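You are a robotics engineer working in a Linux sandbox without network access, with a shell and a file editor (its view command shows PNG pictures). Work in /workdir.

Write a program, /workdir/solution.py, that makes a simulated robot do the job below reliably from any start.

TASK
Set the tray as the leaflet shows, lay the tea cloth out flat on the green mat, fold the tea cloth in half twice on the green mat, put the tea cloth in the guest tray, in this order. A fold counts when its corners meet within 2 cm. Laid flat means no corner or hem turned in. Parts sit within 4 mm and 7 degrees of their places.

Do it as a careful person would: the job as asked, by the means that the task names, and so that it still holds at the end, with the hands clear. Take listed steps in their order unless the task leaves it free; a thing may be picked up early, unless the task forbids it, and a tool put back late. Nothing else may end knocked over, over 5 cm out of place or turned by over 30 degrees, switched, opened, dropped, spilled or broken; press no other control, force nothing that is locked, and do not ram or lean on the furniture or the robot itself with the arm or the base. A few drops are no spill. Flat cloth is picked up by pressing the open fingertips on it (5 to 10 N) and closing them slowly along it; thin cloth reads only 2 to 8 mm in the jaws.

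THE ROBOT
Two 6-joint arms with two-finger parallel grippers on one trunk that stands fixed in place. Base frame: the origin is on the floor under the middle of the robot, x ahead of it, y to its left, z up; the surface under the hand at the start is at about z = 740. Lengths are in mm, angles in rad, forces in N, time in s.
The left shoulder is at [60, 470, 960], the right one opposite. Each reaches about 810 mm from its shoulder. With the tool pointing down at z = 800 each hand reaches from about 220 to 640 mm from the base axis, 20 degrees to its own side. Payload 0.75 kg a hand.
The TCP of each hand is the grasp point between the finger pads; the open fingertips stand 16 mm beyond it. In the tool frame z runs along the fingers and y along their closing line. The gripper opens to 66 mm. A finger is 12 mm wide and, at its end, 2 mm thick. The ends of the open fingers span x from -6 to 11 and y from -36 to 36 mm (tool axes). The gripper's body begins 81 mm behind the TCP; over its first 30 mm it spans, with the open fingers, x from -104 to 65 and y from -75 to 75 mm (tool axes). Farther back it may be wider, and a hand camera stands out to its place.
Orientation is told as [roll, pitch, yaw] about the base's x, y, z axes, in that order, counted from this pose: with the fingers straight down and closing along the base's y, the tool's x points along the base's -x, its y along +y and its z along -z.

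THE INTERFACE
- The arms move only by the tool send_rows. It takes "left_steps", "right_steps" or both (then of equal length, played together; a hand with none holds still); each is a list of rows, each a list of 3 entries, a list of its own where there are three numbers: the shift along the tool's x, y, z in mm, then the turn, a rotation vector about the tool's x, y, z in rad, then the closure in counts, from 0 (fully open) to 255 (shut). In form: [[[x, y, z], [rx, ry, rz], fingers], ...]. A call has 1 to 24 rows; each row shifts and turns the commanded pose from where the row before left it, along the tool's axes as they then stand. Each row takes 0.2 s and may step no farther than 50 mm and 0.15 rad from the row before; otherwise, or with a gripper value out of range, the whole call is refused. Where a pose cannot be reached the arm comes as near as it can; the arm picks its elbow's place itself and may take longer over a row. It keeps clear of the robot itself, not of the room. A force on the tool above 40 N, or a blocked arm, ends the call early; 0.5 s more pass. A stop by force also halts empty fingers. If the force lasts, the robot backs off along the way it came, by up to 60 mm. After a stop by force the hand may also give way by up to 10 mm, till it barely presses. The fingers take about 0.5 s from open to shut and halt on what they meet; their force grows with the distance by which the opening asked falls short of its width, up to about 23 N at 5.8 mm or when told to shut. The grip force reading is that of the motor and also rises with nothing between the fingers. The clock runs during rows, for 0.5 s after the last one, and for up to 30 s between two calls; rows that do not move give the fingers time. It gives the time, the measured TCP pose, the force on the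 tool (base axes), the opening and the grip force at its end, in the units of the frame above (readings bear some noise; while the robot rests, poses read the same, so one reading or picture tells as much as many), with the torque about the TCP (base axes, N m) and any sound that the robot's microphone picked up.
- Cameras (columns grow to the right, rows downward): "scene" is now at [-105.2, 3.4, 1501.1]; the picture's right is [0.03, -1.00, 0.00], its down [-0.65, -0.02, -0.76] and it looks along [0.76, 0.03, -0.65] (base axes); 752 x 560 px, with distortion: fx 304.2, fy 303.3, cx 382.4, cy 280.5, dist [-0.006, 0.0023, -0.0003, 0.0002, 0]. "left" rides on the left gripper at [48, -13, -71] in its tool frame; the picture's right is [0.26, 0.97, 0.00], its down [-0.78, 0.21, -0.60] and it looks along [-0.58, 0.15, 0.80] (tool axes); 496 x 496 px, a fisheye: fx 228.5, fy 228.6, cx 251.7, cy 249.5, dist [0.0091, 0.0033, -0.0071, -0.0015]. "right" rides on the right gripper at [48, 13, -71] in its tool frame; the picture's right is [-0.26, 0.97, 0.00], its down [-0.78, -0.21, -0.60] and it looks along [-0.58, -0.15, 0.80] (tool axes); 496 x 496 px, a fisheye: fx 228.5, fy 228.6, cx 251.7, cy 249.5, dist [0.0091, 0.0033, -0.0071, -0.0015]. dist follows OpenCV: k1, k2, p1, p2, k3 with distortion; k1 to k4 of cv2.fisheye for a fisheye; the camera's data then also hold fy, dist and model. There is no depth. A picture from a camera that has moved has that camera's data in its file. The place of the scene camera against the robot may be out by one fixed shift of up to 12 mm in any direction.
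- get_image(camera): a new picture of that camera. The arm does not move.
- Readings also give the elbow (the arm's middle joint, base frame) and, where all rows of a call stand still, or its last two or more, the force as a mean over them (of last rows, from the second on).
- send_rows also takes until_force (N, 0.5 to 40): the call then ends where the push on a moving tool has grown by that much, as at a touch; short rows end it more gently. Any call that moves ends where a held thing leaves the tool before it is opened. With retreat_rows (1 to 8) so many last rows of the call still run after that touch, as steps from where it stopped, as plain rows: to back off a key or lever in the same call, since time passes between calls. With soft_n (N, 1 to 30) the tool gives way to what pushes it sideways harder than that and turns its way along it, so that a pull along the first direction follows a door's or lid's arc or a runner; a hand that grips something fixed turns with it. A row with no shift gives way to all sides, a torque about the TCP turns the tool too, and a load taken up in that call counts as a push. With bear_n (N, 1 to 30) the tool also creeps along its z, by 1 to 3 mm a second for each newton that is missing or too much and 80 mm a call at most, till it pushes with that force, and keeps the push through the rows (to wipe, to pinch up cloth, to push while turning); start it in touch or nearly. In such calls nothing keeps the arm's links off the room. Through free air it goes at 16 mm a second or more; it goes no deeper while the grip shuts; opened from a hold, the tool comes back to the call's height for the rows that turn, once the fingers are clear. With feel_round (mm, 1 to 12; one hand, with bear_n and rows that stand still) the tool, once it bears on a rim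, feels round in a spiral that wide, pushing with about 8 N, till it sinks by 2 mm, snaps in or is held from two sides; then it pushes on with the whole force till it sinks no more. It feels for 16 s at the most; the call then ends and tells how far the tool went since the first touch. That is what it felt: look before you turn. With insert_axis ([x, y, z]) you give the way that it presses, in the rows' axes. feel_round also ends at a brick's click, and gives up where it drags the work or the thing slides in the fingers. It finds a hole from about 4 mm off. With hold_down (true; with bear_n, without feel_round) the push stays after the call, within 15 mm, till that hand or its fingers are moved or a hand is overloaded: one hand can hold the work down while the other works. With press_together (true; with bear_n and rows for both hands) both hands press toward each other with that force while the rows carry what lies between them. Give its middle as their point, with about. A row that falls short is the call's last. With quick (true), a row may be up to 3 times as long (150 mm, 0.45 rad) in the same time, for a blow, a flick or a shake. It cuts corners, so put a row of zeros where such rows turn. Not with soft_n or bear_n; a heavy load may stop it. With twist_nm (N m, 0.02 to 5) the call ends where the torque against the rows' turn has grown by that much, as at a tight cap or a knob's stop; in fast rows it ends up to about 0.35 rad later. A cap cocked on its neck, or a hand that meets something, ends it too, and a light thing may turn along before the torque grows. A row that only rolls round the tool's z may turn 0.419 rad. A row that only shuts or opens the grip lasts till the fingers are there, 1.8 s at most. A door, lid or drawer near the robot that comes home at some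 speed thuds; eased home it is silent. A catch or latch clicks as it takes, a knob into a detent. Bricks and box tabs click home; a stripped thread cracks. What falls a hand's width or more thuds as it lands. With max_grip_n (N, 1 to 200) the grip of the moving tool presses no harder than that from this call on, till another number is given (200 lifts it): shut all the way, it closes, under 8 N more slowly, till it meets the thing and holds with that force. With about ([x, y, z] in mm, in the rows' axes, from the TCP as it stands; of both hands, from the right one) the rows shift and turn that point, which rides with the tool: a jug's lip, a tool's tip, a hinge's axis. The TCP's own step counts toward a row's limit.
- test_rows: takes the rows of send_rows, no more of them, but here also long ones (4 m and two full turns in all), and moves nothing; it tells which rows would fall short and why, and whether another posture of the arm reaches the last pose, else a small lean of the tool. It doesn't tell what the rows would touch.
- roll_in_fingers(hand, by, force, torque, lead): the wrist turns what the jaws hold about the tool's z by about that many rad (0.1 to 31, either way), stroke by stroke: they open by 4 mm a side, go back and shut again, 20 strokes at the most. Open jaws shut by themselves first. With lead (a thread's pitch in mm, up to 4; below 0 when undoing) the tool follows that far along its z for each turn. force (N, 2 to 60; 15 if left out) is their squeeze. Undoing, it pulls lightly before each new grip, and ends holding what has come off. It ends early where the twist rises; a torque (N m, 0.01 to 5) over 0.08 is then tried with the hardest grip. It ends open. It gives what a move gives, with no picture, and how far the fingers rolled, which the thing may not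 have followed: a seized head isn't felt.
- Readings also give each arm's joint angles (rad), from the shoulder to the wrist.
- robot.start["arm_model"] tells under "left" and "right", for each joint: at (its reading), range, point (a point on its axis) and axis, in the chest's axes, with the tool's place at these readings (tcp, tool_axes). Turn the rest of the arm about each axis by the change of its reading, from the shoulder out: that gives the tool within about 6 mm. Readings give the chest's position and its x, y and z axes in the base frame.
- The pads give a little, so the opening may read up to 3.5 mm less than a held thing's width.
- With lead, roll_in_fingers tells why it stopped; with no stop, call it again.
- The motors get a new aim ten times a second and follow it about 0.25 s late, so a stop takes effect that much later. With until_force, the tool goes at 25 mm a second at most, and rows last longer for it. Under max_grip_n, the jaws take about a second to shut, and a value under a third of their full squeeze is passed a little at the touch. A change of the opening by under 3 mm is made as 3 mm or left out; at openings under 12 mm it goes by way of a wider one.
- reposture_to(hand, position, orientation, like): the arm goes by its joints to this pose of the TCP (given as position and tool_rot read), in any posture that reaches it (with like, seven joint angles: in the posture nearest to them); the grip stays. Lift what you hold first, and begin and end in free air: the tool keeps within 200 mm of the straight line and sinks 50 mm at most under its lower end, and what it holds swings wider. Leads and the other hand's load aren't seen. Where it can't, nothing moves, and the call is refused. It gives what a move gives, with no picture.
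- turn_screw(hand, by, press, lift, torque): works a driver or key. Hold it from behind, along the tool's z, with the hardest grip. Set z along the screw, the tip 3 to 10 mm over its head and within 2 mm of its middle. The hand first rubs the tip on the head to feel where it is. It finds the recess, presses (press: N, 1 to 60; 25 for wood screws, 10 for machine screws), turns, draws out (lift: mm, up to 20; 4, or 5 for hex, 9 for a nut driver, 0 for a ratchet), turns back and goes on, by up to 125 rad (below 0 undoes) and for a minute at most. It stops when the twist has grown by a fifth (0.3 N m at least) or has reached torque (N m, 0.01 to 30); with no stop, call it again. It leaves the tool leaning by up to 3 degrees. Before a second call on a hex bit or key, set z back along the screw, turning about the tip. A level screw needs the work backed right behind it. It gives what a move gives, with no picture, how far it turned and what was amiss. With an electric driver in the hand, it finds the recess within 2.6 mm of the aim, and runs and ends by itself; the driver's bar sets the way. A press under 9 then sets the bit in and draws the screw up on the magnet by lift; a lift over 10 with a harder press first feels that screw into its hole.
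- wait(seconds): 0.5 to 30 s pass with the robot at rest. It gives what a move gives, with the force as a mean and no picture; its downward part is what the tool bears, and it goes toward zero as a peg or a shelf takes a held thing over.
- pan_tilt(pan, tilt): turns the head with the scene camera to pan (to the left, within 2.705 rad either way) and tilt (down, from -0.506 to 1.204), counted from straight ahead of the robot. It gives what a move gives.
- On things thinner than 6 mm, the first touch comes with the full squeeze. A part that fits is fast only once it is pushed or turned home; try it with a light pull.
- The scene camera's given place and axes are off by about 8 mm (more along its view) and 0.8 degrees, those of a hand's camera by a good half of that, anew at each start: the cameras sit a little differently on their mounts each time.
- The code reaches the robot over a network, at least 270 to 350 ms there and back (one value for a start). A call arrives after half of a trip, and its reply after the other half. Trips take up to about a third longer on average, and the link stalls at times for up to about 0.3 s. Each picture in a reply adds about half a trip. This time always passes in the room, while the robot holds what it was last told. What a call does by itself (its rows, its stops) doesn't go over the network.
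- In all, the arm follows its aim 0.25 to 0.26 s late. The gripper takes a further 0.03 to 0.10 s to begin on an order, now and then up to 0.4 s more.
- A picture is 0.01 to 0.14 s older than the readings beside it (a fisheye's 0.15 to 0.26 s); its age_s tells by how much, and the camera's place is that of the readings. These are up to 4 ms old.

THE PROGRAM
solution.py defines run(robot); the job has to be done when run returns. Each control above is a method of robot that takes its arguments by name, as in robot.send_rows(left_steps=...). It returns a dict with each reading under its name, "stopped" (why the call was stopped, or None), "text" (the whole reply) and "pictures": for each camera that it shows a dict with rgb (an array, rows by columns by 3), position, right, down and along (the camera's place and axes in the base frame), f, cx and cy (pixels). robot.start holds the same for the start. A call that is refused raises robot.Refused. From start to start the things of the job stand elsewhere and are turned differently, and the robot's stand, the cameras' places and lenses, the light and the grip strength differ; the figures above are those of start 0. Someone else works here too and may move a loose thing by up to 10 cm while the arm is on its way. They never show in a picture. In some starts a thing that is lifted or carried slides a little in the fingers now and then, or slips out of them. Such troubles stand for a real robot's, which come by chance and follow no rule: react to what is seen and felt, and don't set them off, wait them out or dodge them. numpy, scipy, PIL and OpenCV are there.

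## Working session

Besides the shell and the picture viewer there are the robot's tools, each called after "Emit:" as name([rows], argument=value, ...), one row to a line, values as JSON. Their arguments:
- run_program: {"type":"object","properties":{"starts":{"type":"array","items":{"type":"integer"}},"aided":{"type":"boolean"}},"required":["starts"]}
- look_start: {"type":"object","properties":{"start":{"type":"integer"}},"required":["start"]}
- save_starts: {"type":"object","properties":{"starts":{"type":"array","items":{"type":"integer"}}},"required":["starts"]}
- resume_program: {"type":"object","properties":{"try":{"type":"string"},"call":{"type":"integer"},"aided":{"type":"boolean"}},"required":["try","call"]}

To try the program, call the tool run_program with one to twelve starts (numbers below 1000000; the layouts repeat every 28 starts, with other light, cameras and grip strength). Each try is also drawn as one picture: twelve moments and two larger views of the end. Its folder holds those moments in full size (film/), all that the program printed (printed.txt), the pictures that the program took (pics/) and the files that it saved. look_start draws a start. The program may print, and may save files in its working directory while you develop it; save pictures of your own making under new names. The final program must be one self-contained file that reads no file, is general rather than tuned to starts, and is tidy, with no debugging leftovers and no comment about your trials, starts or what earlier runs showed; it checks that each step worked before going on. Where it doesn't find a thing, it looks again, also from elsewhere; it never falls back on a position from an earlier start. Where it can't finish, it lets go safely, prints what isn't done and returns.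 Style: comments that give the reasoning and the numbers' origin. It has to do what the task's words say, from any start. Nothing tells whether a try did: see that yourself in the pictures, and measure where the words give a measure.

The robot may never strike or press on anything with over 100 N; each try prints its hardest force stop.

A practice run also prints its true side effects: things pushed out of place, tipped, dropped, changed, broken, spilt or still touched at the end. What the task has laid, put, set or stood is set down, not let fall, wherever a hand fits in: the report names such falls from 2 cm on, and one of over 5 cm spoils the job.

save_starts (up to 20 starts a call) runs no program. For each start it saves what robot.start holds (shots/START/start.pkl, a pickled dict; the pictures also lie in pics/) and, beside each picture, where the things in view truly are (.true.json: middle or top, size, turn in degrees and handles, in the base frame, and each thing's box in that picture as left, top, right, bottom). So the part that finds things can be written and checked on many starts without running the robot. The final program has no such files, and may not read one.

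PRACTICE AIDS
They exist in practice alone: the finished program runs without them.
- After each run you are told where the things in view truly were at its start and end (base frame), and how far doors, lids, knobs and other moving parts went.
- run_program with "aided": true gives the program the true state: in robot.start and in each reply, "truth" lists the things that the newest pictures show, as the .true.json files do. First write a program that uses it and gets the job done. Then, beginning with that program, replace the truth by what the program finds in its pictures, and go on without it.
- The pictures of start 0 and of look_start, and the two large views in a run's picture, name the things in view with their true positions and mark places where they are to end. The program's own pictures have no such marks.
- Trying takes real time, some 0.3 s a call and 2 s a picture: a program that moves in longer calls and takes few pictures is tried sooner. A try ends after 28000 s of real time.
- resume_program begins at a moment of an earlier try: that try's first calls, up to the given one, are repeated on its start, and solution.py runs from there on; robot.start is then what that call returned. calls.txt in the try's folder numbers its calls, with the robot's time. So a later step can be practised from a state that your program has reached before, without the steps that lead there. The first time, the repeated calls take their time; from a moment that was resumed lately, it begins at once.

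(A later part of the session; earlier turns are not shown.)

```bash
cd /workdir && cat src/10_geometry.py src/40_arms.py
```

```text
import re
from contextlib import suppress
from itertools import product

import cv2
import numpy as np
from scipy.optimize import least_squares
from scipy.spatial.transform import Rotation

HANDS = ("left", "right")
SIDE = {"left": 1.0, "right": -1.0}
UP = np.array([0.0, 0.0, 1.0])
TABLE = 740.0                       # top of the table and of the mat


class Trouble(Exception):
    """A step could not be done; the text says which."""


class Crowded(Trouble):
    def __init__(self):
        super().__init__("the hands would touch each other")


# ---------------------------------------------------------------- geometry

def unit(v):
    v = np.asarray(v, float)
    return v / (np.linalg.norm(v, axis=-1, keepdims=True) + 1e-12)


def norm(v):
    return np.linalg.norm(v, axis=-1)


def at(xy, z):
    """The point(s) xy at height z."""
    xy = np.asarray(xy, float)[..., :2]
    return np.concatenate([xy, np.broadcast_to(np.asarray(z, float), xy.shape[:-1])[..., None]], -1)


def heading(angle):
    return np.stack([np.cos(angle), np.sin(angle)], -1)


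def bearing(v):
    return np.arctan2(v[..., 1], v[..., 0])


def wrap(angle, period=2 * np.pi):
    return (angle + period / 2) % period - period / 2


def turn(vector):
    return cv2.Rodrigues(np.asarray(vector, float))[0]


def turn_of(matrix):
    return Rotation.from_matrix(matrix).as_rotvec()


def about_z(a):
    c, s = np.cos(a), np.sin(a)
    return np.array([[c, -s, 0], [s, c, 0], [0, 0, 1.0]])


def about_y(a):
    c, s = np.cos(a), np.sin(a)
    return np.array([[c, 0, s], [0, 1.0, 0], [-s, 0, c]])


def tool_axes(yaw, tilt=0.0, toward=None):
    """Tool axes: fingers down, the hand camera looking along yaw, then the fingers
    swung by tilt toward the bearing `toward` (yaw itself if left out)."""
    toward = yaw if toward is None else toward
    swing = turn(tilt * np.array([np.sin(toward), -np.cos(toward), 0.0]))
    return swing @ about_z(yaw) @ np.diag([-1.0, 1.0, -1.0])


def yaw_of(axes):
    return bearing(axes[:, 1]) - np.pi / 2


def left_of(v):
    return np.stack([-v[..., 1], v[..., 0]], -1)


def rectangle(place, size):
    """Corners, counter-clockwise from the near right, of a rectangle at (x, y, yaw)."""
    signs = np.array([[-1, -1], [1, -1], [1, 1], [-1, 1]]) * np.asarray(size) / 2
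    return place[:2] + signs @ about_z(place[2])[:2, :2].T


def local(place, points):
    """Points in the axes of a thing at (x, y, yaw)."""
    return (np.asarray(points, float)[..., :2] - place[:2]) @ about_z(place[2])[:2, :2]


def world(place, points):
    return np.asarray(points, float) @ about_z(place[2])[:2, :2].T + place[:2]


# -------------------------------------------------------------- kinematics
# Lengths are those of robot.start["arm_model"] with all joints at zero. The
# reading's third joint is fixed and left out; the left arm's roll joints count
# the other way round.

SHOULDER = {"left": np.array([60.0, 470.0, 960.0]), "right": np.array([60.0, -470.0, 960.0])}
JOINT_SIGN = {"left": np.array([-1.0, 1, 1, -1, 1, -1]), "right": np.ones(6)}
UPPER_ARM = np.array([59.6, 0.0, 300.0])
FOREARM = 300.0
HAND = 199.7
# The joints' ranges less a margin; the elbow and the wrist also stay clear of straight.
JOINT_LOW = np.array([-2.9, -1.7, 0.47, -2.9, 0.2, -2.9])
JOINT_HIGH = np.array([2.9, 1.17, 3.0, 2.9, 2.1, 2.9])


def forward(hand, q):
    """TCP, tool axes, elbow and wrist at joint angles q."""
    upper = about_z(q[0]) @ about_y(q[1])
    fore = upper @ about_y(q[2])
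    axes = fore @ about_z(q[3]) @ about_y(q[4]) @ about_z(q[5])
    elbow = SHOULDER[hand] + upper @ UPPER_ARM
    wrist = elbow + FOREARM * fore[:, 2]
    return wrist + HAND * axes[:, 2], axes, elbow, wrist


def inverse(hand, position, axes):
    """Elbow-up joint angles for a pose, or None beyond the arm's length."""
    w = position - HAND * axes[:, 2] - SHOULDER[hand]
    a, kink = norm(UPPER_ARM), np.arctan2(UPPER_ARM[0], UPPER_ARM[2])
    cosine = (w @ w - a * a - FOREARM ** 2) / (2 * a * FOREARM)
    if abs(cosine) > 1:
        return None
    bend = np.arccos(cosine)
    q0 = np.arctan2(w[1], w[0])
    q1 = (np.arctan2(norm(w[:2]), w[2]) - kink
          - np.arctan2(FOREARM * np.sin(bend), a + FOREARM * cosine))
    q2 = bend + kink
    m = (about_z(q0) @ about_y(q1 + q2)).T @ axes
    return np.array([q0, q1, q2, np.arctan2(m[1, 2], m[0, 2]),
                     np.arccos(np.clip(m[2, 2], -1, 1)), np.arctan2(m[2, 1], -m[2, 0])])


def camera_mount(hand):
    """Nominal place and axes (right, down, along) of a hand camera in its tool frame."""
    s = SIDE[hand]
    along = unit([-0.5767, 0.1528 * s, 0.8025])
    right = np.array([0.256 * s, 0.9667, 0.0])
    right = unit(right - along * (right @ along))
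    return np.array([48.0, -12.7 * s, -70.7]), np.stack([right, np.cross(along, right), along], 1)


MOUNT = {hand: camera_mount(hand) for hand in HANDS}


# ------------------------------------------------------------------ motion
# A joint comes to rest short of its aim by its friction, and the shoulder and elbow sag.
# Both were read off joint angles against commands and are added to the aim beforehand.

FRICTION = np.array([2.3, 12.5, 7.0, 2.5, 3.0, 2.5]) * 1e-3     # rad
TAKE_UP = np.array([2.0, 2.0, 5.0, 4.0, 4.0, 4.0]) * 1e-3       # travel over which it is added
STIFFNESS = 2.0                         # N per mm that the aim lies below a surface
FULL_OPEN = 66.0
FAST, STEADY, SLOW = 34.0, 20.0, 8.0    # mm a row
TRUNK_FRONT, TRUNK_SIDE = 183.0, 330.0  # the robot keeps its wrists out of this space
TURN_ARM = 300.0                        # a turn of 1 rad counts as so many mm of path


def sag(hand, q):
    elbow, wrist = (norm((p - SHOULDER[hand])[:2]) for p in forward(hand, q)[2:])
    return np.array([0, 2.3e-5 * (elbow + 1.4 * wrist), 2.7e-5 * (wrist - elbow), 0, 0, 0])


def resampled(rows, at_these, given_at):
    return np.stack([np.interp(at_these, given_at, column) for column in rows.T], 1)


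def between(a, b, share):
    """The pose that share of the way from pose a to pose b."""
    return a[0] + share * (b[0] - a[0]), a[1] @ turn(share * turn_of(a[1].T @ b[1]))


class Arms:
    """Both arms in the calibrated frame. A pose is (fingertips' middle, tool axes)."""

    def __init__(self, robot):
        self.robot = robot
        self.calibration = Calibration(np.zeros(3), np.zeros(3))
        self.q, self.opening, self.force = {}, {}, {}
        self._read(robot.start)
        self.aim = {hand: self.q[hand] - sag(hand, self.q[hand]) for hand in HANDS}
        self.closure = {hand: 0 for hand in HANDS}

    def _read(self, reply):
        self.reply = reply
        for hand in HANDS:
            axes = Rotation.from_euler("xyz", reply[hand + "_tool_rot"]).as_matrix() @ tool_axes(0.0)
            q = inverse(hand, np.array(reply[hand + "_position"], float), axes)
            read = np.array(reply[hand + "_joint angles"])[[0, 1, 3, 4, 5, 6]] * JOINT_SIGN[hand]
            self.q[hand] = q if q is not None and abs(q - read).max() < 0.02 else read
            self.opening[hand] = reply[hand + "_grip_width"]
            self.force[hand] = np.array(reply.get(hand + "_mean force", reply[hand + "_contact_force"]))

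    def pose(self, hand, q=None):
        position, axes = self.calibration.tool(hand, self.q[hand] if q is None else q)
        return position + axes @ TIP, axes

    def joints(self, hand, pose):
        return self.calibration.joints(hand, pose[0] - pose[1] @ TIP, pose[1])

    def look(self, camera):
        view = View(camera, self.robot.get_image(camera=camera)["pictures"][camera])
        view.opening = self.opening.get(camera)
        view.image *= self.calibration.gain.get(camera, 1)
        return self.calibration.place(view)

    def _send(self, aims, **options):
        """Play joint aims, one a row and hand. Returns whether a force that was asked for stopped it."""
        count = len(next(iter(aims.values())))
        size, first = int(np.ceil(count / np.ceil(count / 24))), 0
        held = {hand: self.opening[hand] for hand in aims if self.holds(hand) and aims[hand][-1][1] == 255}
        while first < count:
            chunks = {hand: series[first:first + size] for hand, series in aims.items()}
            try:
                reply = self.robot.send_rows(**{hand + "_steps": self._rows(hand, chunks[hand]) for hand in aims}, **options)
            except self.robot.Refused as refusal:
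                raise Trouble("a move was refused: %s" % refusal) from None
            self._read(reply)
            for hand in aims:
                self.aim[hand], self.closure[hand] = chunks[hand][-1]
            stopped = reply["stopped"]
            if stopped:
                for hand in aims:       # a stop sets the command to the measured pose
                    self.aim[hand] = self.q[hand].copy()
                if "as was asked" in stopped:
                    return True
                # Cloth that only brushes a pad counts as a thing that got lost, too.
                if "left the tool" not in stopped or any(self.opening[hand] < max(0.6, width - 12) for hand, width in held.items()):
                    raise Trouble("a move was " + stopped.split(";")[0])
                first += max(int(re.search(r"row (\d+)", stopped)[1]) - 2, 1)
                continue
            short = re.findall(r"short by ([\d.]+) mm", reply["text"])
            if short:
                for hand in aims:       # the command now lies where the arm got to
                    self.aim[hand] = self.q[hand] - sag(hand, self.q[hand])
                if "meet the other arm" in reply["text"]:
                    raise Crowded()
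                if max(map(float, short)) > 12:
                    raise Trouble("an arm fell short of its aim")
            first += size
        return False

    def _rows(self, hand, aims):
        poses = [forward(hand, aim)[:2] for aim in [self.aim[hand]] + [aim for aim, _ in aims]]
        return [[((b[0] - a[0]) @ a[1]).round(3).tolist(), turn_of(a[1].T @ b[1]).round(5).tolist(), int(closure)]
                for a, b, (_, closure) in zip(poses, poses[1:], aims)]

    def holds(self, hand):
        return self.closure[hand] == 255 and self.opening[hand] > 0.6

    def _track(self, hand, poses, lengths, shares):
        """Joint angles now and at those shares of a chain of straight lines from the present pose."""
        chain = [self.pose(hand)] + poses
        ends = np.r_[0, np.cumsum(lengths)]
        track = [self.q[hand]]
        for s in shares * ends[-1]:
            i = min(np.searchsorted(ends, s, "right"), len(poses)) - 1
            track.append(self.joints(hand, between(chain[i], chain[i + 1], (s - ends[i]) / lengths[i])))
        if track[-1] is None:
            raise Trouble("the %s hand can't reach %s" % (hand, poses[-1][0].round()))
        # Where the line leaves the arm's range, the joints go straight across the gap.
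        known = [i for i, q in enumerate(track) if q is not None]
        return resampled(np.array([track[i] for i in known]), np.arange(len(track)), known)

    def _parts(self, hand, track, spin):
        """Into how many rows each step of a track has to be cut. A wrist that has to spin round
        swings the hand off its line, so it may do so only when empty and high up."""
        poses = [forward(hand, q)[:2] for q in track]
        jumps = abs(np.diff(track, axis=0)).max(1)
        if not spin and any(jump > 1.2 and (self.holds(hand) or pose[0][2] < 880) for jump, pose in zip(jumps, poses)):
            raise Trouble("a wrist would have to spin round on the way")
        return np.ceil([max(norm(b[0] - a[0]) / 41, norm(turn_of(a[1].T @ b[1])) / 0.125, jump / (0.1 if jump > 1.2 else 0.4), 1)
                        for a, b, jump in zip(poses, poses[1:], jumps)])

    def _lengths(self, hand, poses):
        chain = [self.pose(hand)] + poses
        return [max(norm(b[0] - a[0]), TURN_ARM * norm(turn_of(a[1].T @ b[1])), 1e-3)
                for a, b in zip(chain, chain[1:])]

    def move(self, paths, speed=FAST, opening=None, free=True, spin=False, **options):
        """Move hands through poses: paths is {hand: pose or list of poses}. Paths with equally
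        many poses keep step. opening is one width, or two between which it changes on the way.
        free says that the hands end clear of everything."""
        paths = {hand: path if isinstance(path, list) else [path] for hand, path in paths.items()}
        lengths = {hand: self._lengths(hand, path) for hand, path in paths.items()}
        if len({len(path) for path in paths.values()}) == 1:
            lengths = dict.fromkeys(paths, np.max(list(lengths.values()), 0))
        length = max(sum(legs) for legs in lengths.values())
        # Ease in and out, so that nothing swings and the joints end on their friction's edge.
        pace = np.ones(int(np.ceil(length / speed)))
        if length > 8:
            pace = np.r_[0.5, pace[1:], 0.55, 0.25]
        shares = np.cumsum(pace) / pace.sum()
        tracks = {hand: self._track(hand, path, lengths[hand], shares) for hand, path in paths.items()}
        rows = np.r_[0, np.cumsum(np.max([self._parts(hand, track, spin) for hand, track in tracks.items()], 0))]
        shares = np.interp(np.arange(rows[-1]) + 1, rows, np.r_[0, shares])
        tracks = {hand: resampled(track, np.arange(rows[-1]) + 1, rows) for hand, track in tracks.items()}
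        aims, leans = {}, {}
        for hand, track in tracks.items():
            closures = [self.closure[hand] if opening is None else
                        self.counts(np.interp(share, (0, 1), np.broadcast_to(opening, 2))) for share in shares]
            before = self.q[hand]
            lean = np.clip((self.aim[hand] + sag(hand, before) - before) / FRICTION, -1, 1)
            aims[hand], sure = [], np.zeros(6)
            for q, closure in zip(track, closures):
                lean = np.clip(lean + (q - before) / TAKE_UP, -1, 1)
                sure = np.where((q - before) * lean >= 0, sure + abs(q - before), 0)
                aims[hand].append((q - sag(hand, q) + lean * FRICTION, closure))
                before = q
            leans[hand] = lean, sure > 2 * TAKE_UP
        gaps = [hands_apart([self.pose(hand, tracks[hand][i] if hand in tracks else None) for hand in HANDS])
                for i in range(len(shares))]
        if min(gaps) < min(-4.0, gaps[0] - 1):      # the model is some 15 mm too fat
            raise Crowded()
        stopped = self._send(aims, **options)
        if free and not stopped:
            # What a joint still lacks is a steady error of the aim; later moves make up for it.
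            for hand, (lean, moved) in leans.items():
                resting = self.q[hand] - sag(hand, self.q[hand]) + lean * FRICTION
                self.aim[hand] = np.where(moved, resting, self.aim[hand])
        return stopped

    def centre(self, targets, offset=np.zeros(3), within=0.7):
        """Bring the fingertips, or a point at that offset from them in the tool's axes, over
        {hand: (x, y)}. Only the arm's foot and the wrist turn: they have little friction."""
        def spot(hand, q):
            position, axes = self.calibration.tool(hand, q)
            return (position + axes @ (TIP + offset))[:2]

        for _ in range(4):
            aims = {}
            for hand, target in targets.items():
                here = spot(hand, self.q[hand])
                if norm(target[:2] - here) > within:
                    joints = np.eye(6)[[0, 4]]
                    levers = np.array([spot(hand, self.q[hand] + 1e-3 * j) - here for j in joints]) / 1e-3
                    change = np.linalg.solve(levers.T, target[:2] - here) @ joints
                    aims[hand] = [(self.aim[hand] + np.clip(1.1 * change, -0.03, 0.03), self.closure[hand])]
            if not aims:
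                break
            self._send(aims)

    @staticmethod
    def counts(opening):
        return int(round(255 * (1 - np.clip(opening / FULL_OPEN, 0, 1))))

    def grip(self, hands, openings, **options):
        """Rows that stand still and take the fingers through these openings (mm)."""
        self._send({hand: [(self.aim[hand], self.counts(w)) for w in openings] for hand in hands}, **options)

    def glide(self, hands, openings):
        """The same at an even 0.2 s a row: a slight roll to and fro keeps rows from waiting."""
        roll = np.array([0, 0, 0, 0, 0, 0.002])
        aims = {hand: self.aim[hand] for hand in hands}
        self._send({hand: [(aims[hand] + i % 2 * roll, self.counts(w)) for i, w in enumerate(openings)] for hand in hands})

    def press(self, hands, force):
        """With the fingertips on something, shift their aim until they push with about that force.
        Returns how far each aim was raised."""
        raised = dict.fromkeys(hands, 0.0)
        for _ in range(5):
            aims = {}
            for hand in hands:
                step = np.clip((self.force[hand][2] - force) / STIFFNESS, -4, 3)
                position, axes = forward(hand, self.aim[hand])[:2]
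                aim = inverse(hand, position + step * UP, axes)
                if abs(step) > 1.2 and aim is not None:
                    aims[hand] = [(aim, self.closure[hand])]
                    raised[hand] += step
            if not aims:
                break
            self._send(aims)
        return raised

    def reaches(self, hand, pose):
        """Whether the pose leaves every joint room for corrections."""
        q = self.joints(hand, pose)
        if q is None or (q < JOINT_LOW + 0.09).any() or (q > JOINT_HIGH - 0.06).any():
            return False
        wrist = forward(hand, q)[3]
        return wrist[0] > TRUNK_FRONT or abs(wrist[1]) > TRUNK_SIDE

    def swung(self, hand, point, axes, least=0.0, most=1.3):
        """A pose at point: these axes with the fingers swung away from the shoulder (close by,
        toward it) just as far as the reach needs. None if there is none."""
        outward = bearing(point - SHOULDER[hand])
        for tilt in sorted(np.arange(least - 0.6, most + 1e-6, 0.03), key=lambda tilt: abs(tilt - least)):
            pose = np.array(point, float), turn(tilt * np.array([np.sin(outward), -np.cos(outward), 0])) @ axes
            if self.reaches(hand, pose):
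                return pose
        return None

    def reaching(self, hand, point, yaw=None, least=0.0, most=1.0):
        """The same from upright fingers."""
        yaw = bearing(point - SHOULDER[hand]) if yaw is None else yaw
        return self.swung(hand, point, tool_axes(yaw), least, most)

    def shift(self, hands, ways, speed):
        """Move hands through the offsets ways(tool axes) from where they are, as far as they reach."""
        paths = {}
        for hand in hands:
            point, axes = self.pose(hand)
            path = [self.swung(hand, point + way, axes) for way in ways(axes)]
            if any(path):
                paths[hand] = [pose for pose in path if pose]
        if paths:
            self.move(paths, speed)

    def parked(self, hand):
        """Beside the table's middle, where the hand hides nothing from the scene camera."""
        return np.array([290.0, 640.0 * SIDE[hand], 985.0]), tool_axes(0.0)

    def park(self, hands=HANDS):
        paths = {}
        for hand in hands:
            position, axes = self.pose(hand)
            # Up first: at 900 the fingertips clear all that stands on the table.
            rise = self.swung(hand, at(position, 900.0), axes) if position[2] < 880 else None
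            paths[hand] = ([rise] if rise else []) + [self.parked(hand)]
        # Hands that are in each other's way go one by one; where rising would meet, straight out.
        for order in ([hands], [hands[:1], hands[1:]], [hands[1:], hands[:1]]):
            for first in (0, -1):
                try:
                    for group in filter(None, order):
                        self.move({hand: paths[hand][first:] for hand in group}, spin=True)
                    return
                except Crowded:
                    pass
        raise Crowded()


def calibrate(arms):
    """Find mat and tray, and fit the errors of arms and cameras."""
    arms.park()
    for pan, tilt in ((0.0, 0.85), (0.0, 0.7), (0.25, 0.95), (-0.25, 0.95)):
        arms.robot.pan_tilt(pan=pan, tilt=tilt)
        arms.robot.wait(seconds=0.5)
        scene = arms.look("scene")
        mat, tray = find_mat_and_tray(scene)
        if mat is not None and tray is not None:
            break
    else:
        raise Trouble("the green mat or the guest tray was not found")
    calibration = arms.calibration = Calibration(mat, tray)
    views = {"scene": [scene], "left": [], "right": []}
    # Each hand looks at the edges from places and turns that move every joint. Entries:
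    # x from the mat's middle, y from it toward the hand's side, height, yaw inward, tilt.
    near_mat = [(-160, 40, 980, 0.2, 0.0), (-60, 20, 900, 0.9, 0.4), (-150, 0, 890, -0.1, 0.0)]
    aside = [(-130, 290, 960, 0.5, 0.0), (0, 270, 900, 0.8, 0.0), (-140, 250, 900, 0.0, 0.35)]
    for first in HANDS:
        for stations in zip(near_mat, aside):
            poses = {}
            for hand in HANDS:
                x, y, z, yaw, tilt = stations[hand != first]
                point = at(mat[:2] + [x, y * SIDE[hand]], z)
                point[0] = np.clip(point[0], 280, 430)      # short of the leaflet
                poses[hand] = arms.reaching(hand, point, -yaw * SIDE[hand], tilt)
            arms.move({hand: pose for hand, pose in poses.items() if pose})
            arms.grip(HANDS, [FULL_OPEN])
            for hand in HANDS:
                views[hand].append(arms.look(hand))
    for series in views.values():
        calibration.balance(series)
        for view in series:
            calibration.add(view, ["mat", "tray"] + ["fingers"] * (view.name in HANDS))
    fitted = calibration.solve()
    for hand in HANDS:
        if fitted.get((hand, "mat"), 0) < 200 or fitted.get((hand, "fingers"), 0) < 100:
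            raise Trouble("the %s hand's camera could not be calibrated" % hand)
    return fitted
```

```bash
cd /workdir && cat src/20_pictures.py src/50_room.py; cat tools.py; python3 t54.py 110
```

```text
# ---------------------------------------------------------------- pictures

def sample(image, pixels):
    """Image values at any array of (column, row) positions; zero outside."""
    pixels = np.asarray(pixels, np.float32)
    flat = pixels.reshape(-1, 2)
    padded = np.concatenate([flat, np.zeros((-len(flat) % 500 or 500, 2), np.float32)]).reshape(-1, 500, 2)
    values = cv2.remap(image, padded[..., 0], padded[..., 1], cv2.INTER_LINEAR)
    return values.reshape(-1, *image.shape[2:])[:len(flat)].reshape(*pixels.shape[:-1], *image.shape[2:])


class View:
    """A picture with its lens. position and axes begin as the robot gives them and
    are then replaced by the calibrated ones."""

    def __init__(self, name, shot):
        self.name = name
        self.image = cv2.GaussianBlur(np.asarray(shot["rgb"], np.float32), (0, 0), 0.7)
        self.position = self.given_position = np.array(shot["position"], float)
        axes = np.stack([shot["right"], shot["down"], shot["along"]], 1)
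        self.axes = self.given_axes = turn(turn_of(axes))
        self.centre = np.array([shot["cx"], shot["cy"]])
        self.focal = np.array([shot["f"], shot.get("fy", shot["f"])])
        self.fisheye = shot.get("model") == "fisheye"
        self.k = np.array(shot.get("dist", np.zeros(5)), float)
        if name in HANDS:
            shift, mount = MOUNT[name]
            tool = self.axes @ mount.T
            self.joints = inverse(name, self.position - tool @ shift, tool)

    def _stretch(self, t):
        """Radial factor of the lens at angle (fisheye) or tangent t."""
        k, t2 = self.k, t * t
        if self.fisheye:
            return 1 + t2 * (k[0] + t2 * (k[1] + t2 * (k[2] + t2 * k[3])))
        return 1 + t2 * (k[0] + t2 * (k[1] + t2 * k[4]))

    def project(self, points):
        p = (np.asarray(points, float) - self.position) @ self.axes
        r = norm(p[..., :2]) + 1e-9
        t = np.minimum(np.arctan2(r, p[..., 2]), 1.4)
        t = t if self.fisheye else np.minimum(np.tan(t), 2.5)
        return self.centre + self.focal * p[..., :2] * (t * self._stretch(t) / r)[..., None]

    def rays(self, pixels):
        """Unit rays through pixels, in the camera's axes."""
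        p = (np.asarray(pixels, float) - self.centre) / self.focal
        r = norm(p) + 1e-9
        t = r
        for _ in range(5):
            t = r / self._stretch(t)
        t = t if self.fisheye else np.arctan(t)
        return at(p * (np.sin(t) / r)[..., None], np.cos(t))

    def on_plane(self, pixels, z):
        rays = self.rays(pixels) @ self.axes.T
        return self.position + rays * ((z - self.position[2]) / np.minimum(rays[..., 2], -1e-3))[..., None]

    def colours(self, points):
        return sample(self.image, self.project(points))


class Plan:
    """A view redrawn from straight above on the level plane z; rows run along x."""

    def __init__(self, view, centre, size, z, scale):
        self.scale = scale
        self.origin = np.asarray(centre, float)[:2] - np.asarray(size) / 2
        rows, columns = (np.broadcast_to(size, 2) / scale).astype(int)
        self.grid = self.origin + scale * np.moveaxis(np.mgrid[:rows, :columns], 0, -1)
        self.image = view.colours(at(self.grid, z))

    def blobs(self, mask, least_area):
        """Outlines (mm) of the mask's patches of at least that many mm2, largest first."""
        found = cv2.findContours(mask.astype(np.uint8), cv2.RETR_EXTERNAL, cv2.CHAIN_APPROX_NONE)[0]
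        found = [c for c in found if cv2.contourArea(c) * self.scale ** 2 >= least_area]
        found.sort(key=cv2.contourArea, reverse=True)
        return [self.origin + self.scale * c[:, 0, ::-1] for c in found]


def area(outline):
    return cv2.contourArea(np.asarray(outline, np.float32))


def opened(mask, size):
    kernel = cv2.getStructuringElement(cv2.MORPH_ELLIPSE, (size, size))
    return cv2.morphologyEx(mask.astype(np.uint8), cv2.MORPH_OPEN, kernel) > 0


def closed(mask, size):
    kernel = cv2.getStructuringElement(cv2.MORPH_ELLIPSE, (size, size))
    return cv2.morphologyEx(mask.astype(np.uint8), cv2.MORPH_CLOSE, kernel) > 0


# Surfaces are told apart by a = log(G/R) and b = log(B/G), which shadows and exposure
# leave alone. Their usual (a, b): mat (0.17, -0.40), table (-0.11, -0.30), wood (-0.40,
# -0.70), cloth (0.15, 0.30). The limits lie between these and allow for colour casts.

MAT_COLOUR = np.array([89.0, 106.0, 70.0])      # each camera's gains make the mat look so


def chroma(image):
    logs = np.log(image + 3.0)
    return logs[..., 1] - logs[..., 0], logs[..., 2] - logs[..., 1]


def is_mat(image):
    a, b = chroma(image)
    return (a > 0.06) & (a < 0.3) & (b < -0.22) & (image[..., 1] > 30)


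def is_table(image):
    a, b = chroma(image)
    return (a < -0.02) & (a > -0.21) & (b < -0.15) & (b > -0.46) & (image[..., 0] > 70)


def is_wood(image):
    a, b = chroma(image)
    return (a < -0.24) & (b < -0.42) & (image[..., 0] > 45)


def is_blue(image):
    return (chroma(image)[1] > 0.06) & (image[..., 2] > image[..., 0] + 7)


def is_pale(image, limit=-0.25):
    """Less yellow than table, mat and wood: paper, china, the cloth's stripes and sheen."""
    return (chroma(image)[1] > limit) & (image.max(-1) > 45)


def is_bamboo(image):
    a, b = chroma(image)
    return (a < -0.1) & (a > -0.6) & (b < -0.52) & (image[..., 0] > 45)


def is_finger(image):
    return image.max(-1) < 42


def is_lit(image):
    return image.max(-1) > 60


def border(image, inside, outside, gap=4):
    """Sub-pixel points where one kind of surface gives way to another, with outward normals."""
    found = cv2.findContours(opened(inside(image), 3).astype(np.uint8), cv2.RETR_LIST, cv2.CHAIN_APPROX_NONE)[0]
    found = [c[:, 0].astype(float) for c in found if len(c) > 60]
    if not found:
        return np.zeros((0, 2)), np.zeros((0, 2))
    points = np.concatenate([c[::2] for c in found])
    along = np.concatenate([(np.roll(c, -4, 0) - np.roll(c, 4, 0))[::2] for c in found])
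    normals = unit(along[:, ::-1] * [-1, 1])
    steps = np.arange(-gap, gap + 1.01, 0.5)
    cuts = sample(image, points[:, None] + steps[:, None] * normals[:, None])
    clean = inside(cuts[:, :2]).all(1) & outside(cuts[:, -2:]).all(1)
    points, normals, cuts = points[clean], normals[clean], cuts[clean]
    change = cuts[:, -1] - cuts[:, 0]
    share = np.einsum("nsk,nk->ns", cuts - cuts[:, :1], change) / (change ** 2).sum(1)[:, None]
    offsets = steps[-1] - 0.5 * (np.clip(share, 0, 1).sum(1) - 0.5)
    return points + offsets[:, None] * normals, normals



# --------------------------------------------------------------- obstacles

BASKET_SIZE = np.array([184.0, 204.0])
BASKET_ROUNDING = 25.0
BASKET_TOP = TABLE + 30.0
BASKET_FLOOR = TABLE + 5.0
LEAFLET_TOP = TABLE + 270.0
SPARE = {"basket": 6.0}     # known from the scene camera alone, and light enough to be swept away


# The gripper as boxes in its tool frame, from its silhouettes: the fingers' rails, the block
# on its stalk, the camera, the motor with the wrist.
HAND_BOXES = np.array([[[-38, -77, -112], [30, 77, -64]], [[-116, -30, -138], [-30, 30, -94]],
                       [[28, -28, -112], [66, 28, -55]], [[-42, -42, -235], [46, 42, -110]]]) - TIP
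HAND_BODY = np.concatenate([np.stack(np.meshgrid(*(np.linspace(a, b, 2 + int((b - a) / 24)) for a, b in box.T)), -1)
                           .reshape(-1, 3) for box in HAND_BOXES])
FOREARM_RADIUS = 60.0       # as near as the robot lets the other hand come


def hand_points(opening):
    """Points all over a hand in its tool axes, counted from the fingertips' middle. A finger
    widens from 12 x 2 mm at its end to about 44 x 42 mm at the body."""
    fingers = [[x - TIP[0], s * (opening / 2 + y), -back] for back in (0, 8, 16, 26, 38, 52, 68, 84)
               for x in (max(-1.5 - 0.38 * back, -22), 3.5, min(8.5 + 0.2 * back, 22))
               for y in (0, 2 + back / 2) for s in (-1, 1)]
    return np.concatenate([HAND_BODY, fingers])


def hands_apart(poses):
    """The gap that the grippers leave at these poses, left one first, to each other and to the forearms."""
    if norm(poses[0][0] - poses[1][0]) > 450:
        return 100.0
    gaps = []
    for hand, (other, other_axes), (position, axes) in zip(HANDS, poses, poses[::-1]):
        points = position + hand_points(50.0) @ axes.T
        within = ((points - other) @ other_axes)[:, None]
        beyond = np.maximum(HAND_BOXES[:, 0] - within, within - HAND_BOXES[:, 1])
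        gaps.append((norm(np.maximum(beyond, 0)) + np.minimum(beyond.max(-1), 0)).min())
        q = inverse(hand, other - other_axes @ TIP, other_axes)
        if q is not None:
            elbow, wrist = forward(hand, q)[2:]
            shares = np.clip((points - wrist) @ (elbow - wrist) / FOREARM ** 2, 0.1, 1)
            gaps.append(norm(points - wrist - shares[:, None] * (elbow - wrist)).min() - FOREARM_RADIUS)
    return min(*gaps, 100.0)


def beyond_box(points, size, rounding):
    """How far points lie outside a rectangle with rounded corners whose middle is the origin."""
    beyond = abs(points) - size / 2 + rounding
    return norm(np.maximum(beyond, 0)) + np.minimum(beyond.max(-1), 0) - rounding


class Room:
    """What stands on the table, each thing as an upright box with rounded corners."""

    def __init__(self):
        self.things = {}
        self.put("deck", (-130, 0, 0), (600, 1600), 845.0)     # the robot's own, as the hand cameras show it

    def put(self, name, place, size, top, rounding=0.0):
        self.things[name] = np.array(place, float), np.array(size), top, rounding

    def beside(self, name, points):
        """How far points lie outside a thing, seen from above."""
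        if name not in self.things:
            return np.full(np.shape(points)[:-1], np.inf)
        place, size, _, rounding = self.things[name]
        return beyond_box(local(place, points), size, rounding)

    def distance(self, points, skip=()):
        """The least gap between any of the points and any thing."""
        return min((np.maximum(self.beside(name, points) - SPARE.get(name, 0), points[..., 2] - thing[2]).min()
                    for name, thing in self.things.items() if name not in skip), default=np.inf)

    def clearance(self, pose, opening, skip=()):
        """The gap that a hand leaves to the things, and its body to the table."""
        points = pose[0] + hand_points(opening) @ pose[1].T
        return min(self.distance(points, skip), points[:len(HAND_BODY), 2].min() - TABLE)

    def lift(self, points, skip=()):
        """How far points have to rise to pass 10 mm over all that lies within 12 mm of them."""
        return max(np.where(self.beside(name, points) < 12 + SPARE.get(name, 0), thing[2] + 10 - points[:, 2], 0).max()
                   for name, thing in self.things.items() if name not in skip)

    def find_basket(self, scene, tray):
        """Where a box of its size takes in most bamboo and least table. Cloth counts for nothing:
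        it may hide the rim, and what it leaves in doubt stays as it was last seen."""
        plan = Plan(scene, (480, 150), (560, 1000), BASKET_TOP - 6, 2.0)    # its near wall shows as well
        elsewhere = (abs(local(tray, plan.grid)) < TRAY_SIZE / 2 + 30).all(-1) | (self.beside("leaflet", plan.grid) < 0)
        for table in plan.blobs(opened(is_table(plan.image), 5), 20000)[:1]:
            # The floor has bamboo's colour, too.
            elsewhere |= (plan.grid[..., 1] > table[:, 1].max()) | (plan.grid[..., 0] < table[:, 0].min())
        bamboo = opened(is_bamboo(plan.image) & ~elsewhere, 2)
        votes = np.float32(bamboo) - (is_table(plan.image) | is_mat(plan.image) | elsewhere)
        patch = plan.scale * np.moveaxis(np.mgrid[-68:69, -68:69], 0, -1)
        fits = []
        for yaw in np.arange(0, np.pi, np.pi / 90):
            box = beyond_box(local(np.r_[0, 0, yaw], patch), BASKET_SIZE, BASKET_ROUNDING) < 0
            scores = cv2.filter2D(votes, -1, np.float32(box), borderType=cv2.BORDER_CONSTANT)
            if "basket" in self.things:
                last = self.things["basket"][0]
                scores -= np.minimum(8 * norm(plan.grid - last[:2]) + 600 * abs(wrap(yaw - last[2], np.pi)), 300)
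            fits.append((scores.max(), np.r_[plan.grid.reshape(-1, 2)[scores.argmax()], yaw]))
        score, place = max(fits, key=lambda fit: fit[0])
        if score > 300:
            self.put("basket", place, BASKET_SIZE, BASKET_TOP, BASKET_ROUNDING)

    def find_leaflet(self, scene, mat):
        """The leaflet leans back from its foot, which is the near border of the big pale patch."""
        plan = Plan(scene, mat[:2] + [290, 0], (320, 900), TABLE, 2.0)
        for outline in plan.blobs(opened(is_pale(plan.image), 3), 15000)[:1]:
            ys = np.unique(outline[:, 1])
            xs = np.array([outline[outline[:, 1] == y, 0].min() for y in ys])
            half = len(ys) // 2
            slope = np.median((xs[half:2 * half] - xs[:half]) / (ys[half:2 * half] - ys[:half]))
            foot = np.median(xs - slope * ys)
            ends = np.percentile(ys[abs(xs - slope * ys - foot) < 12], [0, 100])
            place = np.array([foot + slope * ends.mean(), ends.mean(), -np.arctan(slope)])
            self.put("leaflet", np.r_[world(place, [90, 0]), place[2]], (180, np.ptp(ends) + 10), LEAFLET_TOP)
import numpy as np, cv2, pickle, glob, json
from PIL import Image
def load(run):
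    return pickle.load(open(glob.glob(f'/workdir/runs/{run}log.pkl' if run[-1]=='/' else f'/workdir/runs/{run}*/log.pkl')[0],'rb'))
def project(c,P):
    P=np.asarray(P,float)-c['position']
    x,y,z=P@c['right'],P@c['down'],P@c['along']; k=c['dist']
    if c['model']=='fisheye':
        r=np.hypot(x,y)+1e-9; t=np.arctan2(r,z); t2=t*t
        s=t*(1+t2*(k[0]+t2*(k[1]+t2*(k[2]+t2*k[3]))))/r; u,v=x*s,y*s
    else:
        a,b=x/z,y/z; r2=a*a+b*b; s=1+r2*(k[0]+r2*(k[1]+r2*k[4]))
        u=a*s+2*k[2]*a*b+k[3]*(r2+2*a*a); v=b*s+k[2]*(r2+2*b*b)+2*k[3]*a*b
    return np.stack([c['cx']+c['f']*u,c['cy']+c['fy']*v],-1)
def plane(c,o,ex,ey,w,h,interp=cv2.INTER_CUBIC):
    i,j=np.meshgrid(np.arange(w)-w/2,np.arange(h)-h/2)
    uv=project(c,np.array(o)+i[...,None]*np.array(ex)+j[...,None]*np.array(ey)).astype(np.float32)
    return cv2.remap(c['rgb'],uv[...,0],uv[...,1],interp)
def lookat(c,P,span=100,n=400):
    d=np.array(P)-c['position']; d/=np.linalg.norm(d); ex=np.cross(d,[0,0,1.]); ex/=np.linalg.norm(ex); ey=np.cross(d,ex)
    return plane(c,P,ex*span/n,ey*span/n,n,n)
def sheet(ims,cols,name):
    h=max(i.shape[0] for i in ims); w=max(i.shape[1] for i in ims); rows=-(-len(ims)//cols)
    W=np.zeros((rows*h,cols*w,3),np.uint8)
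    for k,i in enumerate(ims):
        if i.ndim==2: i=np.dstack([i]*3)
        W[k//cols*h:k//cols*h+i.shape[0],k%cols*w:k%cols*w+i.shape[1]]=i
    Image.fromarray(W).save('/workdir/v/'+name+'.png')
def pics(run,cams=None,first=0,cols=4,name='a',scale=1.0,gamma=1.0):
    L=load(run); ims=[]; idx=[]
    for i,(n,k,r) in enumerate(L):
        if i>=first and n=='get_image' and (cams is None or k['camera'] in cams):
            im=r['pictures'][k['camera']]['rgb']
            if k['camera']=='scene': im=im[32:528,128:624]
            im=(255*(im/255.)**gamma).astype(np.uint8)
            im=cv2.resize(im,None,fx=scale,fy=scale,interpolation=cv2.INTER_AREA); cv2.putText(im,str(i),(5,20),0,.6,(255,255,0),2); ims.append(im); idx.append(i)
    sheet(ims,cols,name); return idx
def views(run,S=None,call=None):
    "calibrated Views of a run: {index:View}, calibration"
    import dev
    S=S or dev.ns(); d=glob.glob(f'/workdir/runs/{run}'+'*'*(run[-1]!='/'))[0]; sn=pickle.load(open(d+'/snap.pkl','rb'))
    v=pickle.loads(sn[call or max(sn)])[1]; c=S.Calibration(v['mat'],v['tray']); c.value=v; out={}; op={'left':66,'right':66}
    for i,(n,k,r) in enumerate(load(run)):
        for h in op: op[h]=r.get(h+'_grip_width',op[h])
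        if n=='get_image':
            w=S.View(k['camera'],r['pictures'][k['camera']]); w.opening=op.get(k['camera']); w.truth={t['name']:t for t in r.get('truth') or []}; out[i]=c.place(w)
    gain=pickle.loads(sn[call or max(sn)])[2].get('gain')
    if gain:
        for w in out.values(): w.image*=gain[w.name]
    else:
        for n in ('scene','left','right'):
            vs=[w for w in out.values() if w.name==n]
            if vs: c.balance(vs)
    return out,c,S
def up(im,g=.8): return (255*(np.clip(im,0,255)/255.)**g).astype(np.uint8)[::-1,::-1].copy()
def plans(run,size=160,scale=.4,cols=4,z=742,first=0,marks=True,cams=('left','right')):
    V,c,S=views(run); L=load(run); ims=[]; C=None
    for i,v in V.items():
        t=v.truth
        if 'green mat' in t: m=t['green mat']['top'][:2]
        if i<first or 'centre' not in L[i][1]: continue
        sz=L[i][1].get('size',size); sc=scale*sz/size
        p=S.Plan(v,L[i][1]['centre'],sz,z,sc); im=up(p.image,.7); n=im.shape[0]-1
        if marks and 'tea cloth' in t:
            C=np.array(t['tea cloth']['own_corners']); C[:,:2]=S.world(c.value['mat'],C[:,:2]-m)
            for k,q in enumerate(C):
                w=v.on_plane(v.project(q),z); r,cc=(w[:2]-p.origin)/sc; cv2.circle(im,(int(n-cc),int(n-r)),4,[(255,0,0),(255,255,0),(0,255,255),(255,0,255)][k],1)
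        cv2.putText(im,str(i),(5,20),0,.6,(255,255,0),2); ims.append(im)
    sheet(ims,cols,'a')
def sides(run,cols=6,first=0,span=130,n=300):
    V,c,S=views(run); L=load(run); ims=[]
    for i,v in V.items():
        if i<first or 'point' not in L[i][1]: continue
        Pp=np.array(L[i][1]['point'],float); d=S.unit(Pp-v.position); ex=S.unit(np.cross(d,[0,0,1.])); ey=np.cross(d,ex)
        g=(np.mgrid[:n,:n]-n/2)*span/n
        im=up(v.colours(Pp+g[1][...,None]*ex+g[0][...,None]*ey),.6)[::-1,::-1].copy()
        cv2.putText(im,str(i)+' '+L[i][1].get('tag',''),(5,20),0,.5,(255,255,0),1); ims.append(im)
    sheet(ims,cols,'a')
def shot(s,S):
    "balanced scene View of a saved start, its truth, mat, tray"
    st=pickle.load(open(f'/workdir/shots/{s}/start.pkl','rb')); v=S.View('scene',st['pictures']['scene'])
    T=json.load(open(glob.glob(f'/workdir/shots/{s}/pics/*scene.true.json')[0])); T=T if isinstance(T,list) else T['things']
    t={x['name']:x for x in T}; m=np.r_[t['green mat']['top'][:2],0.]; c=S.Calibration(m,m-[5,330,0]); c.balance([v]); return v,t,c
110_start57
  laid      139 far top-bot [ 1 -2  6] near top-bot [3 5 4] [2.2, 32.2] 
  shut      149 far top-bot [ 1 -1  6] near top-bot [2 1 8] [2.2, 2.4] ('tip->', array([-14,  -6, -11]), array([-16,  -7, -19]))
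  foot      156 far top-bot [ 1 -2  6] near top-bot [-1  7  9] [ 464.1 -117.1   -1.6] 
  down      160 rel bottom [2 0] [-41  12] [-48   6] z [ 4 13 10  8] [2.4, 2.4] ('tipR', array([-35,  29,   8]))
  S_second  173 rel bottom [ 3 -1] [17 23] [ 8 12] z [ 2  9  1 20] box 156 158 
  S_slide_  181 rel bottom [1 4] [-17  22] [-10  10] z [ 1  7  1 16] box 170 161 
  tab       192 rel bottom [2 2] [-18  21] [-9  1] z [ 1  6  1 16] [59.4, 7.8] 
  stowed    195 rel bottom [ 3 -5] [-16  14] [-9 -6] z [ 8 13  8 22] [59.4, 7.8] 
  S_into_t  199 rel bottom [ 3 -5] [-16  14] [-8 -6] z [ 8 13  7 21] box 156 170 
  S_slide_  207 rel bottom [ 4 -5] [-15  13] [-8 -6] z [ 8 13  7 21] box 163 167 
  S_slide_  213 rel bottom [ 3 -4] [-16  14] [-9 -5] z [ 9 13  7 21] box 164 165 
  S_slide_  215 rel bottom [ 3 -4] [-16  14] [-9 -5] z [ 9 13  7 21] box 166 162 
110_start58
  laid      141 far top-bot [-10 -14   3] near top-bot [-7 -1  8] [2.2, 32.3] 
  shut      151 far top-bot [-11 -14   2] near top-bot [-10  -2   6] [2.2, 10.2] ('tip->', array([-34,   3,   1]), array([-24,   5,  -5]))
  foot      159 far top-bot [-10 -11   5] near top-bot [ 3 -2 10] [459.2 -60.1  -1.7] 
  down      163 rel bottom [-12 -12] [-29   4] [-38   6] z [ 1  5 32 25] [2.2, 2.4] ('tipR', array([-37,  20,  12]))
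  S_second  172 rel bottom [-13 -11] [15  6] [1 6] z [ 1  6  2 10] box 148 165 
  S_slide_  180 rel bottom [ 10 -13] [-8 18] [-10   7] z [1 5 2 7] box 163 158 
  tab       191 rel bottom [ 11 -11] [-9 17] [-10   1] z [1 4 1 9] [59.2, 7.7] 
  stowed    194 rel bottom [  9 -13] [-17  22] [-12  -7] z [ 7 11  7 22] [59.2, 7.7] 
  S_into_t  198 rel bottom [  8 -12] [-17  23] [-13  -6] z [ 7 12  7 22] box 159 169 
  S_into_t  200 rel bottom [  8 -12] [-17  23] [-13  -6] z [ 7 12  7 22] box 158 169 
110_start60
  laid      105 far top-bot [ -8 -13   3] near top-bot [-6 -5  6] [2.8, 32.2] 
  shut      115 far top-bot [ -8 -12   3] near top-bot [ -5 -14   6] [2.8, 2.3] ('tip->', array([-23, -17, -11]), array([-18,  -3, -17]))
  foot      122 far top-bot [-10 -11   3] near top-bot [ 19 -13   1] [ 462.2 -110.9   -1.7] 
  down      126 rel bottom [-10 -11] [-44  -4] [-48  15] z [ 1  1 19 26] [3.0, 2.3] ('tipR', array([-40,  21,   9]))
  S_second  135 rel bottom [ -9 -11] [-17  -8] [-31   0] z [ 1  3 16 35] box 159 156 
  S_slide_  144 rel bottom [11 -9] [ 6 -9] [  1 -30] z [ 1  2 14 32] box 168 153 
  tab       155 rel bottom [10 -9] [  4 -11] [  0 -32] z [ 1  1  4 28] [59.6, 8.1] 
  stowed    158 rel bottom [ 10 -10] [ -2 -10] [ -7 -38] z [ 7  9 11 34] [59.6, 8.1] 
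  S_into_t  162 rel bottom [10 -9] [ -2 -11] [ -6 -39] z [ 7  9 11 34] box 159 170 
  S_into_t  164 rel bottom [10 -9] [ -2 -11] [ -6 -39] z [ 7  9 11 34] box 159 170 
110_start64
  laid      162 far top-bot [ 7 -4  8] near top-bot [11 -6  2] [2.4, 31.9] 
  shut      172 far top-bot [ 8 -6  8] near top-bot [  4  -3 -11] [2.4, 2.4] ('tip->', array([-40,  -9,   9]), array([-44,  -6,  20]))
  foot      179 far top-bot [ 7 -5  8] near top-bot [ 5 -4 -5] [ 431.1 -106.7   -1.5] 
  down      186 rel bottom [ 6 -5] [-10  21] [-10  26] z [ 1 13 35 39] [3.0, 2.4] ('tipR', array([-32,  20,  15]))
  S_second  197 rel bottom [ 7 -6] [35 30] [ 5 44] z [ 1 10  5 42] box 148 157 
  S_slide_  205 rel bottom [6 8] [-29  37] [-39  -7] z [ 1  8  6 52] box 161 155 
  S_slide_  211 rel bottom [5 8] [-33  33] [-34 -22] z [ 1  8  6 53] box 162 156 
  tab       221 rel bottom [4 8] [-29  28] [-29 -22] z [ 1  8  7 50] [59.9, 3.0] 
  stowed    224 rel bottom [4 7] [-12  24] [-24  12] z [ 7 14 12 11] [59.9, 3.0] 
  S_into_t  228 rel bottom [4 8] [-12  24] [-24  12] z [ 7 14 11 11] box 168 163 
110_start65
  laid      136 far top-bot [ 8 -2  7] near top-bot [9 7 4] [2.0, 32.2] 
  shut      146 far top-bot [ 7 -2  7] near top-bot [9 2 8] [2.0, 2.3] ('tip->', array([-8, -2, -6]), array([-17,  -4, -14]))
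  foot      153 far top-bot [ 6 -4  7] near top-bot [ 2 13  0] [455.3 -89.6  -1.5] 
  down      157 rel bottom [ 8 -3] [-38   5] [-38  -6] z [ 1  9 13 18] [2.3, 2.3] ('tipR', array([-37,  18,  11]))
  S_second  170 rel bottom [ 8 -1] [ 5 19] [-6 11] z [ 1  8 21 26] box 157 156 
  S_slide_  179 rel bottom [2 8] [-18  11] [-14  -4] z [ 1  8 17 24] box 164 154 
  tab       190 rel bottom [2 8] [-16   8] [-13 -10] z [ 1  8 17 23] [59.7, 7.0] 
  stowed    193 rel bottom [5 5] [-13  -1] [-10 -21] z [ 7 14 25 30] [59.7, 7.2] 
  S_into_t  197 rel bottom [4 5] [-13   0] [-10 -21] z [ 7 14 23 31] box 161 157 
  S_into_t  199 rel bottom [4 5] [-13   0] [-10 -21] z [ 7 14 23 31] box 161 157 
110_start70
  laid      190 far top-bot [-10 -27   1] near top-bot [-10 -10   3] [2.4, 32.2] 
  shut      200 far top-bot [-12 -29   2] near top-bot [-15  -7   9] [2.4, 2.4] ('tip->', array([-35, -10,  11]), array([-20,  -3,   2]))
  foot      207 far top-bot [-21 -25   2] near top-bot [ 2  4 17] [ 446.1 -117.9   -1.7] 
  down      211 rel bottom [-23 -26] [-42   4] [-56  -3] z [ 1  3 33 27] [2.4, 2.4] ('tipR', array([-57,  13,  11]))
  S_second  220 rel bottom [-22 -26] [-16  -4] [-44  -3] z [ 1  2  4 36] box 155 167 
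  S_slide_  228 rel bottom [ 25 -23] [  2 -16] [  1 -43] z [ 1  2  3 35] box 169 160 
110_start72
  laid      181 far top-bot [ 6 -2  0] near top-bot [10 -4  1] [2.2, 32.2] 
  shut      191 far top-bot [ 6 -3  0] near top-bot [ 6  0 -4] [2.2, 2.5] ('tip->', array([-33,  -9,   4]), array([-39,  -9,   8]))
  foot      198 far top-bot [ 5 -3  0] near top-bot [ 1  0 -2] [ 442.  -114.5   -1.5] 
  down      202 rel bottom [ 5 -3] [-23  18] [-24  14] z [ 2  2 32 35] [2.5, 2.2] ('tipR', array([-39,  26,  12]))
  S_second  215 rel bottom [ 6 -1] [ 9 23] [10 21] z [1 2 2 3] box 147 155 
110_start73
  laid      114 far top-bot [-11 -12   3] near top-bot [-2 -4  0] [2.2, 32.3] 
  shut      124 far top-bot [-11 -12   3] near top-bot [-16  -6  11] [2.3, 2.4] ('tip->', array([-35,  -8,  -1]), array([-19,  -2, -12]))
  foot      131 far top-bot [-13 -10   1] near top-bot [ 6 -4 21] [ 459.4 -105.2   -1.7] 
  down      135 rel bottom [-14  -9] [-24  11] [-39  10] z [ 2  4 30 18] [2.3, 2.5] ('tipR', array([-28,  29,  12]))
  S_second  144 rel bottom [-14  -9] [19 10] [-9  6] z [ 2  4 13 15] box 168 159 
  S_slide_  152 rel bottom [ 10 -12] [-18  17] [ -5 -11] z [ 1  4 16 18] box 161 168 
  tab       163 rel bottom [ 11 -12] [-15  16] [ -1 -20] z [ 1  4 11 11] [59.3, 7.9] 
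  stowed    166 rel bottom [  9 -11] [-18  10] [ -5 -25] z [ 7 10 19 21] [59.3, 8.0] 
  S_into_t  170 rel bottom [ 10 -11] [-17  10] [ -3 -24] z [ 7 10 19 20] box 157 167 
  S_into_t  172 rel bottom [ 10 -11] [-17  10] [ -3 -24] z [ 7 10 19 20] box 157 167 
110_start74
  laid      161 far top-bot [1 0 1] near top-bot [3 1 1] [2.4, 32.3] 
  shut      171 far top-bot [1 1 2] near top-bot [10 -5  1] [2.0, 2.4] ('tip->', array([-19,  -7,  -7]), array([-29,  -2,  -8]))
  foot      178 far top-bot [2 0 2] near top-bot [ 2  7 -7] [ 458.  -105.5   -1.6] 
  down      182 rel bottom [2 0] [-35   9] [-32   2] z [ 7  9 21 27] [2.6, 2.4] ('tipR', array([-38,  27,   7]))
  S_second  195 rel bottom [3 1] [-18  14] [-4  8] z [7 8 7 8] box 137 158 
  S_slide_  203 rel bottom [-1  3] [-19 -12] [-12  -1] z [5 6 8 5] box 167 138 
  tab       213 rel bottom [-1  3] [-17 -14] [-11  -2] z [5 5 6 5] [59.5, 7.0] 
  stowed    216 rel bottom [0 2] [-16 -16] [-10   0] z [11 13 12 12] [59.5, 3.7] 
  S_into_t  220 rel bottom [0 2] [-17 -16] [-10   1] z [11 12 11 12] box 162 143 
110_start77
  laid      114 far top-bot [-9 -9  4] near top-bot [-3 -4  8] [2.3, 32.2] 
  shut      124 far top-bot [-7 -8  4] near top-bot [ -9 -12   5] [2.3, 2.6] ('tip->', array([-28, -12,  -9]), array([-19,   0, -14]))
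  foot      131 far top-bot [-15  -8   5] near top-bot [10 -2  9] [ 463.5 -106.3   -1.7] 
  down      135 rel bottom [-13  -7] [-35   9] [-50  14] z [ 4  8 23 23] [2.3, 2.3] ('tipR', array([-34,  31,   8]))
  S_second  144 rel bottom [-13  -7] [7 8] [-19   6] z [ 1  7  8 15] box 159 156 
  S_slide_  153 rel bottom [  5 -13] [-11   9] [-10  -8] z [ 1  6  1 13] box 161 161 
  tab       164 rel bottom [  6 -11] [-10  12] [ -9 -16] z [1 5 1 9] [59.4, 7.2] 
  stowed    167 rel bottom [  4 -13] [-17   9] [ -6 -26] z [ 7 12  7 15] [59.4, 7.0] 
  S_into_t  171 rel bottom [  5 -14] [-16   8] [ -5 -26] z [ 7 12  7 15] box 152 171 
  S_into_t  173 rel bottom [  5 -14] [-16   8] [ -5 -26] z [ 7 12  7 15] box 152 171 
110_start78
  laid      186 far top-bot [ -8 -13   4] near top-bot [-6 -6  8] [2.2, 32.0] 
  shut      196 far top-bot [ -9 -13   3] near top-bot [-14 -14  -1] [2.2, 2.2] ('tip->', array([-27,  -9, -13]), array([-13,   5, -12]))
  foot      203 far top-bot [-10 -11   3] near top-bot [ 3 -7  8] [463.6 -99.   -1.8] 
  down      207 rel bottom [-10  -7] [-44  -1] [-52   6] z [ 4 16 21 18] [2.2, 2.2] ('tipR', array([-40,  23,   9]))
  S_second  216 rel bottom [-8 -9] [-12  -4] [-28   3] z [ 3  7 27 28] box 161 155 
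  S_slide_  224 rel bottom [ 9 -9] [ 2 -7] [ -5 -22] z [ 3  7 27 28] box 163 151 
  tab       235 rel bottom [ 9 -9] [  8 -15] [  0 -34] z [ 2  5 13 27] [59.0, 2.9] 
  stowed    238 rel bottom [  9 -10] [  9 -15] [  1 -35] z [ 7 10 15 37] [59.0, 2.9] 
  S_into_t  242 rel bottom [  9 -10] [  8 -14] [  0 -34] z [ 7 10 14 37] box 160 160 
110_start82
  laid      194 far top-bot [ 1 -4  4] near top-bot [5 3 7] [2.3, 31.9] 
  shut      204 far top-bot [ 2 -4  4] near top-bot [  2 -13   7] [2.3, 2.5] ('tip->', array([-20,  -9, -10]), array([-22,   4, -17]))
  foot      211 far top-bot [ 1 -4  4] near top-bot [12  7  8] [ 457.8 -109.3   -1.5] 
  down      215 rel bottom [ 2 -2] [-36   9] [-51  13] z [ 5 10 21 30] [2.3, 2.5] ('tipR', array([-40,  24,  10]))
  S_second  228 rel bottom [ 2 -3] [15 19] [0 9] z [ 6  9  1 18] box 150 158 
```

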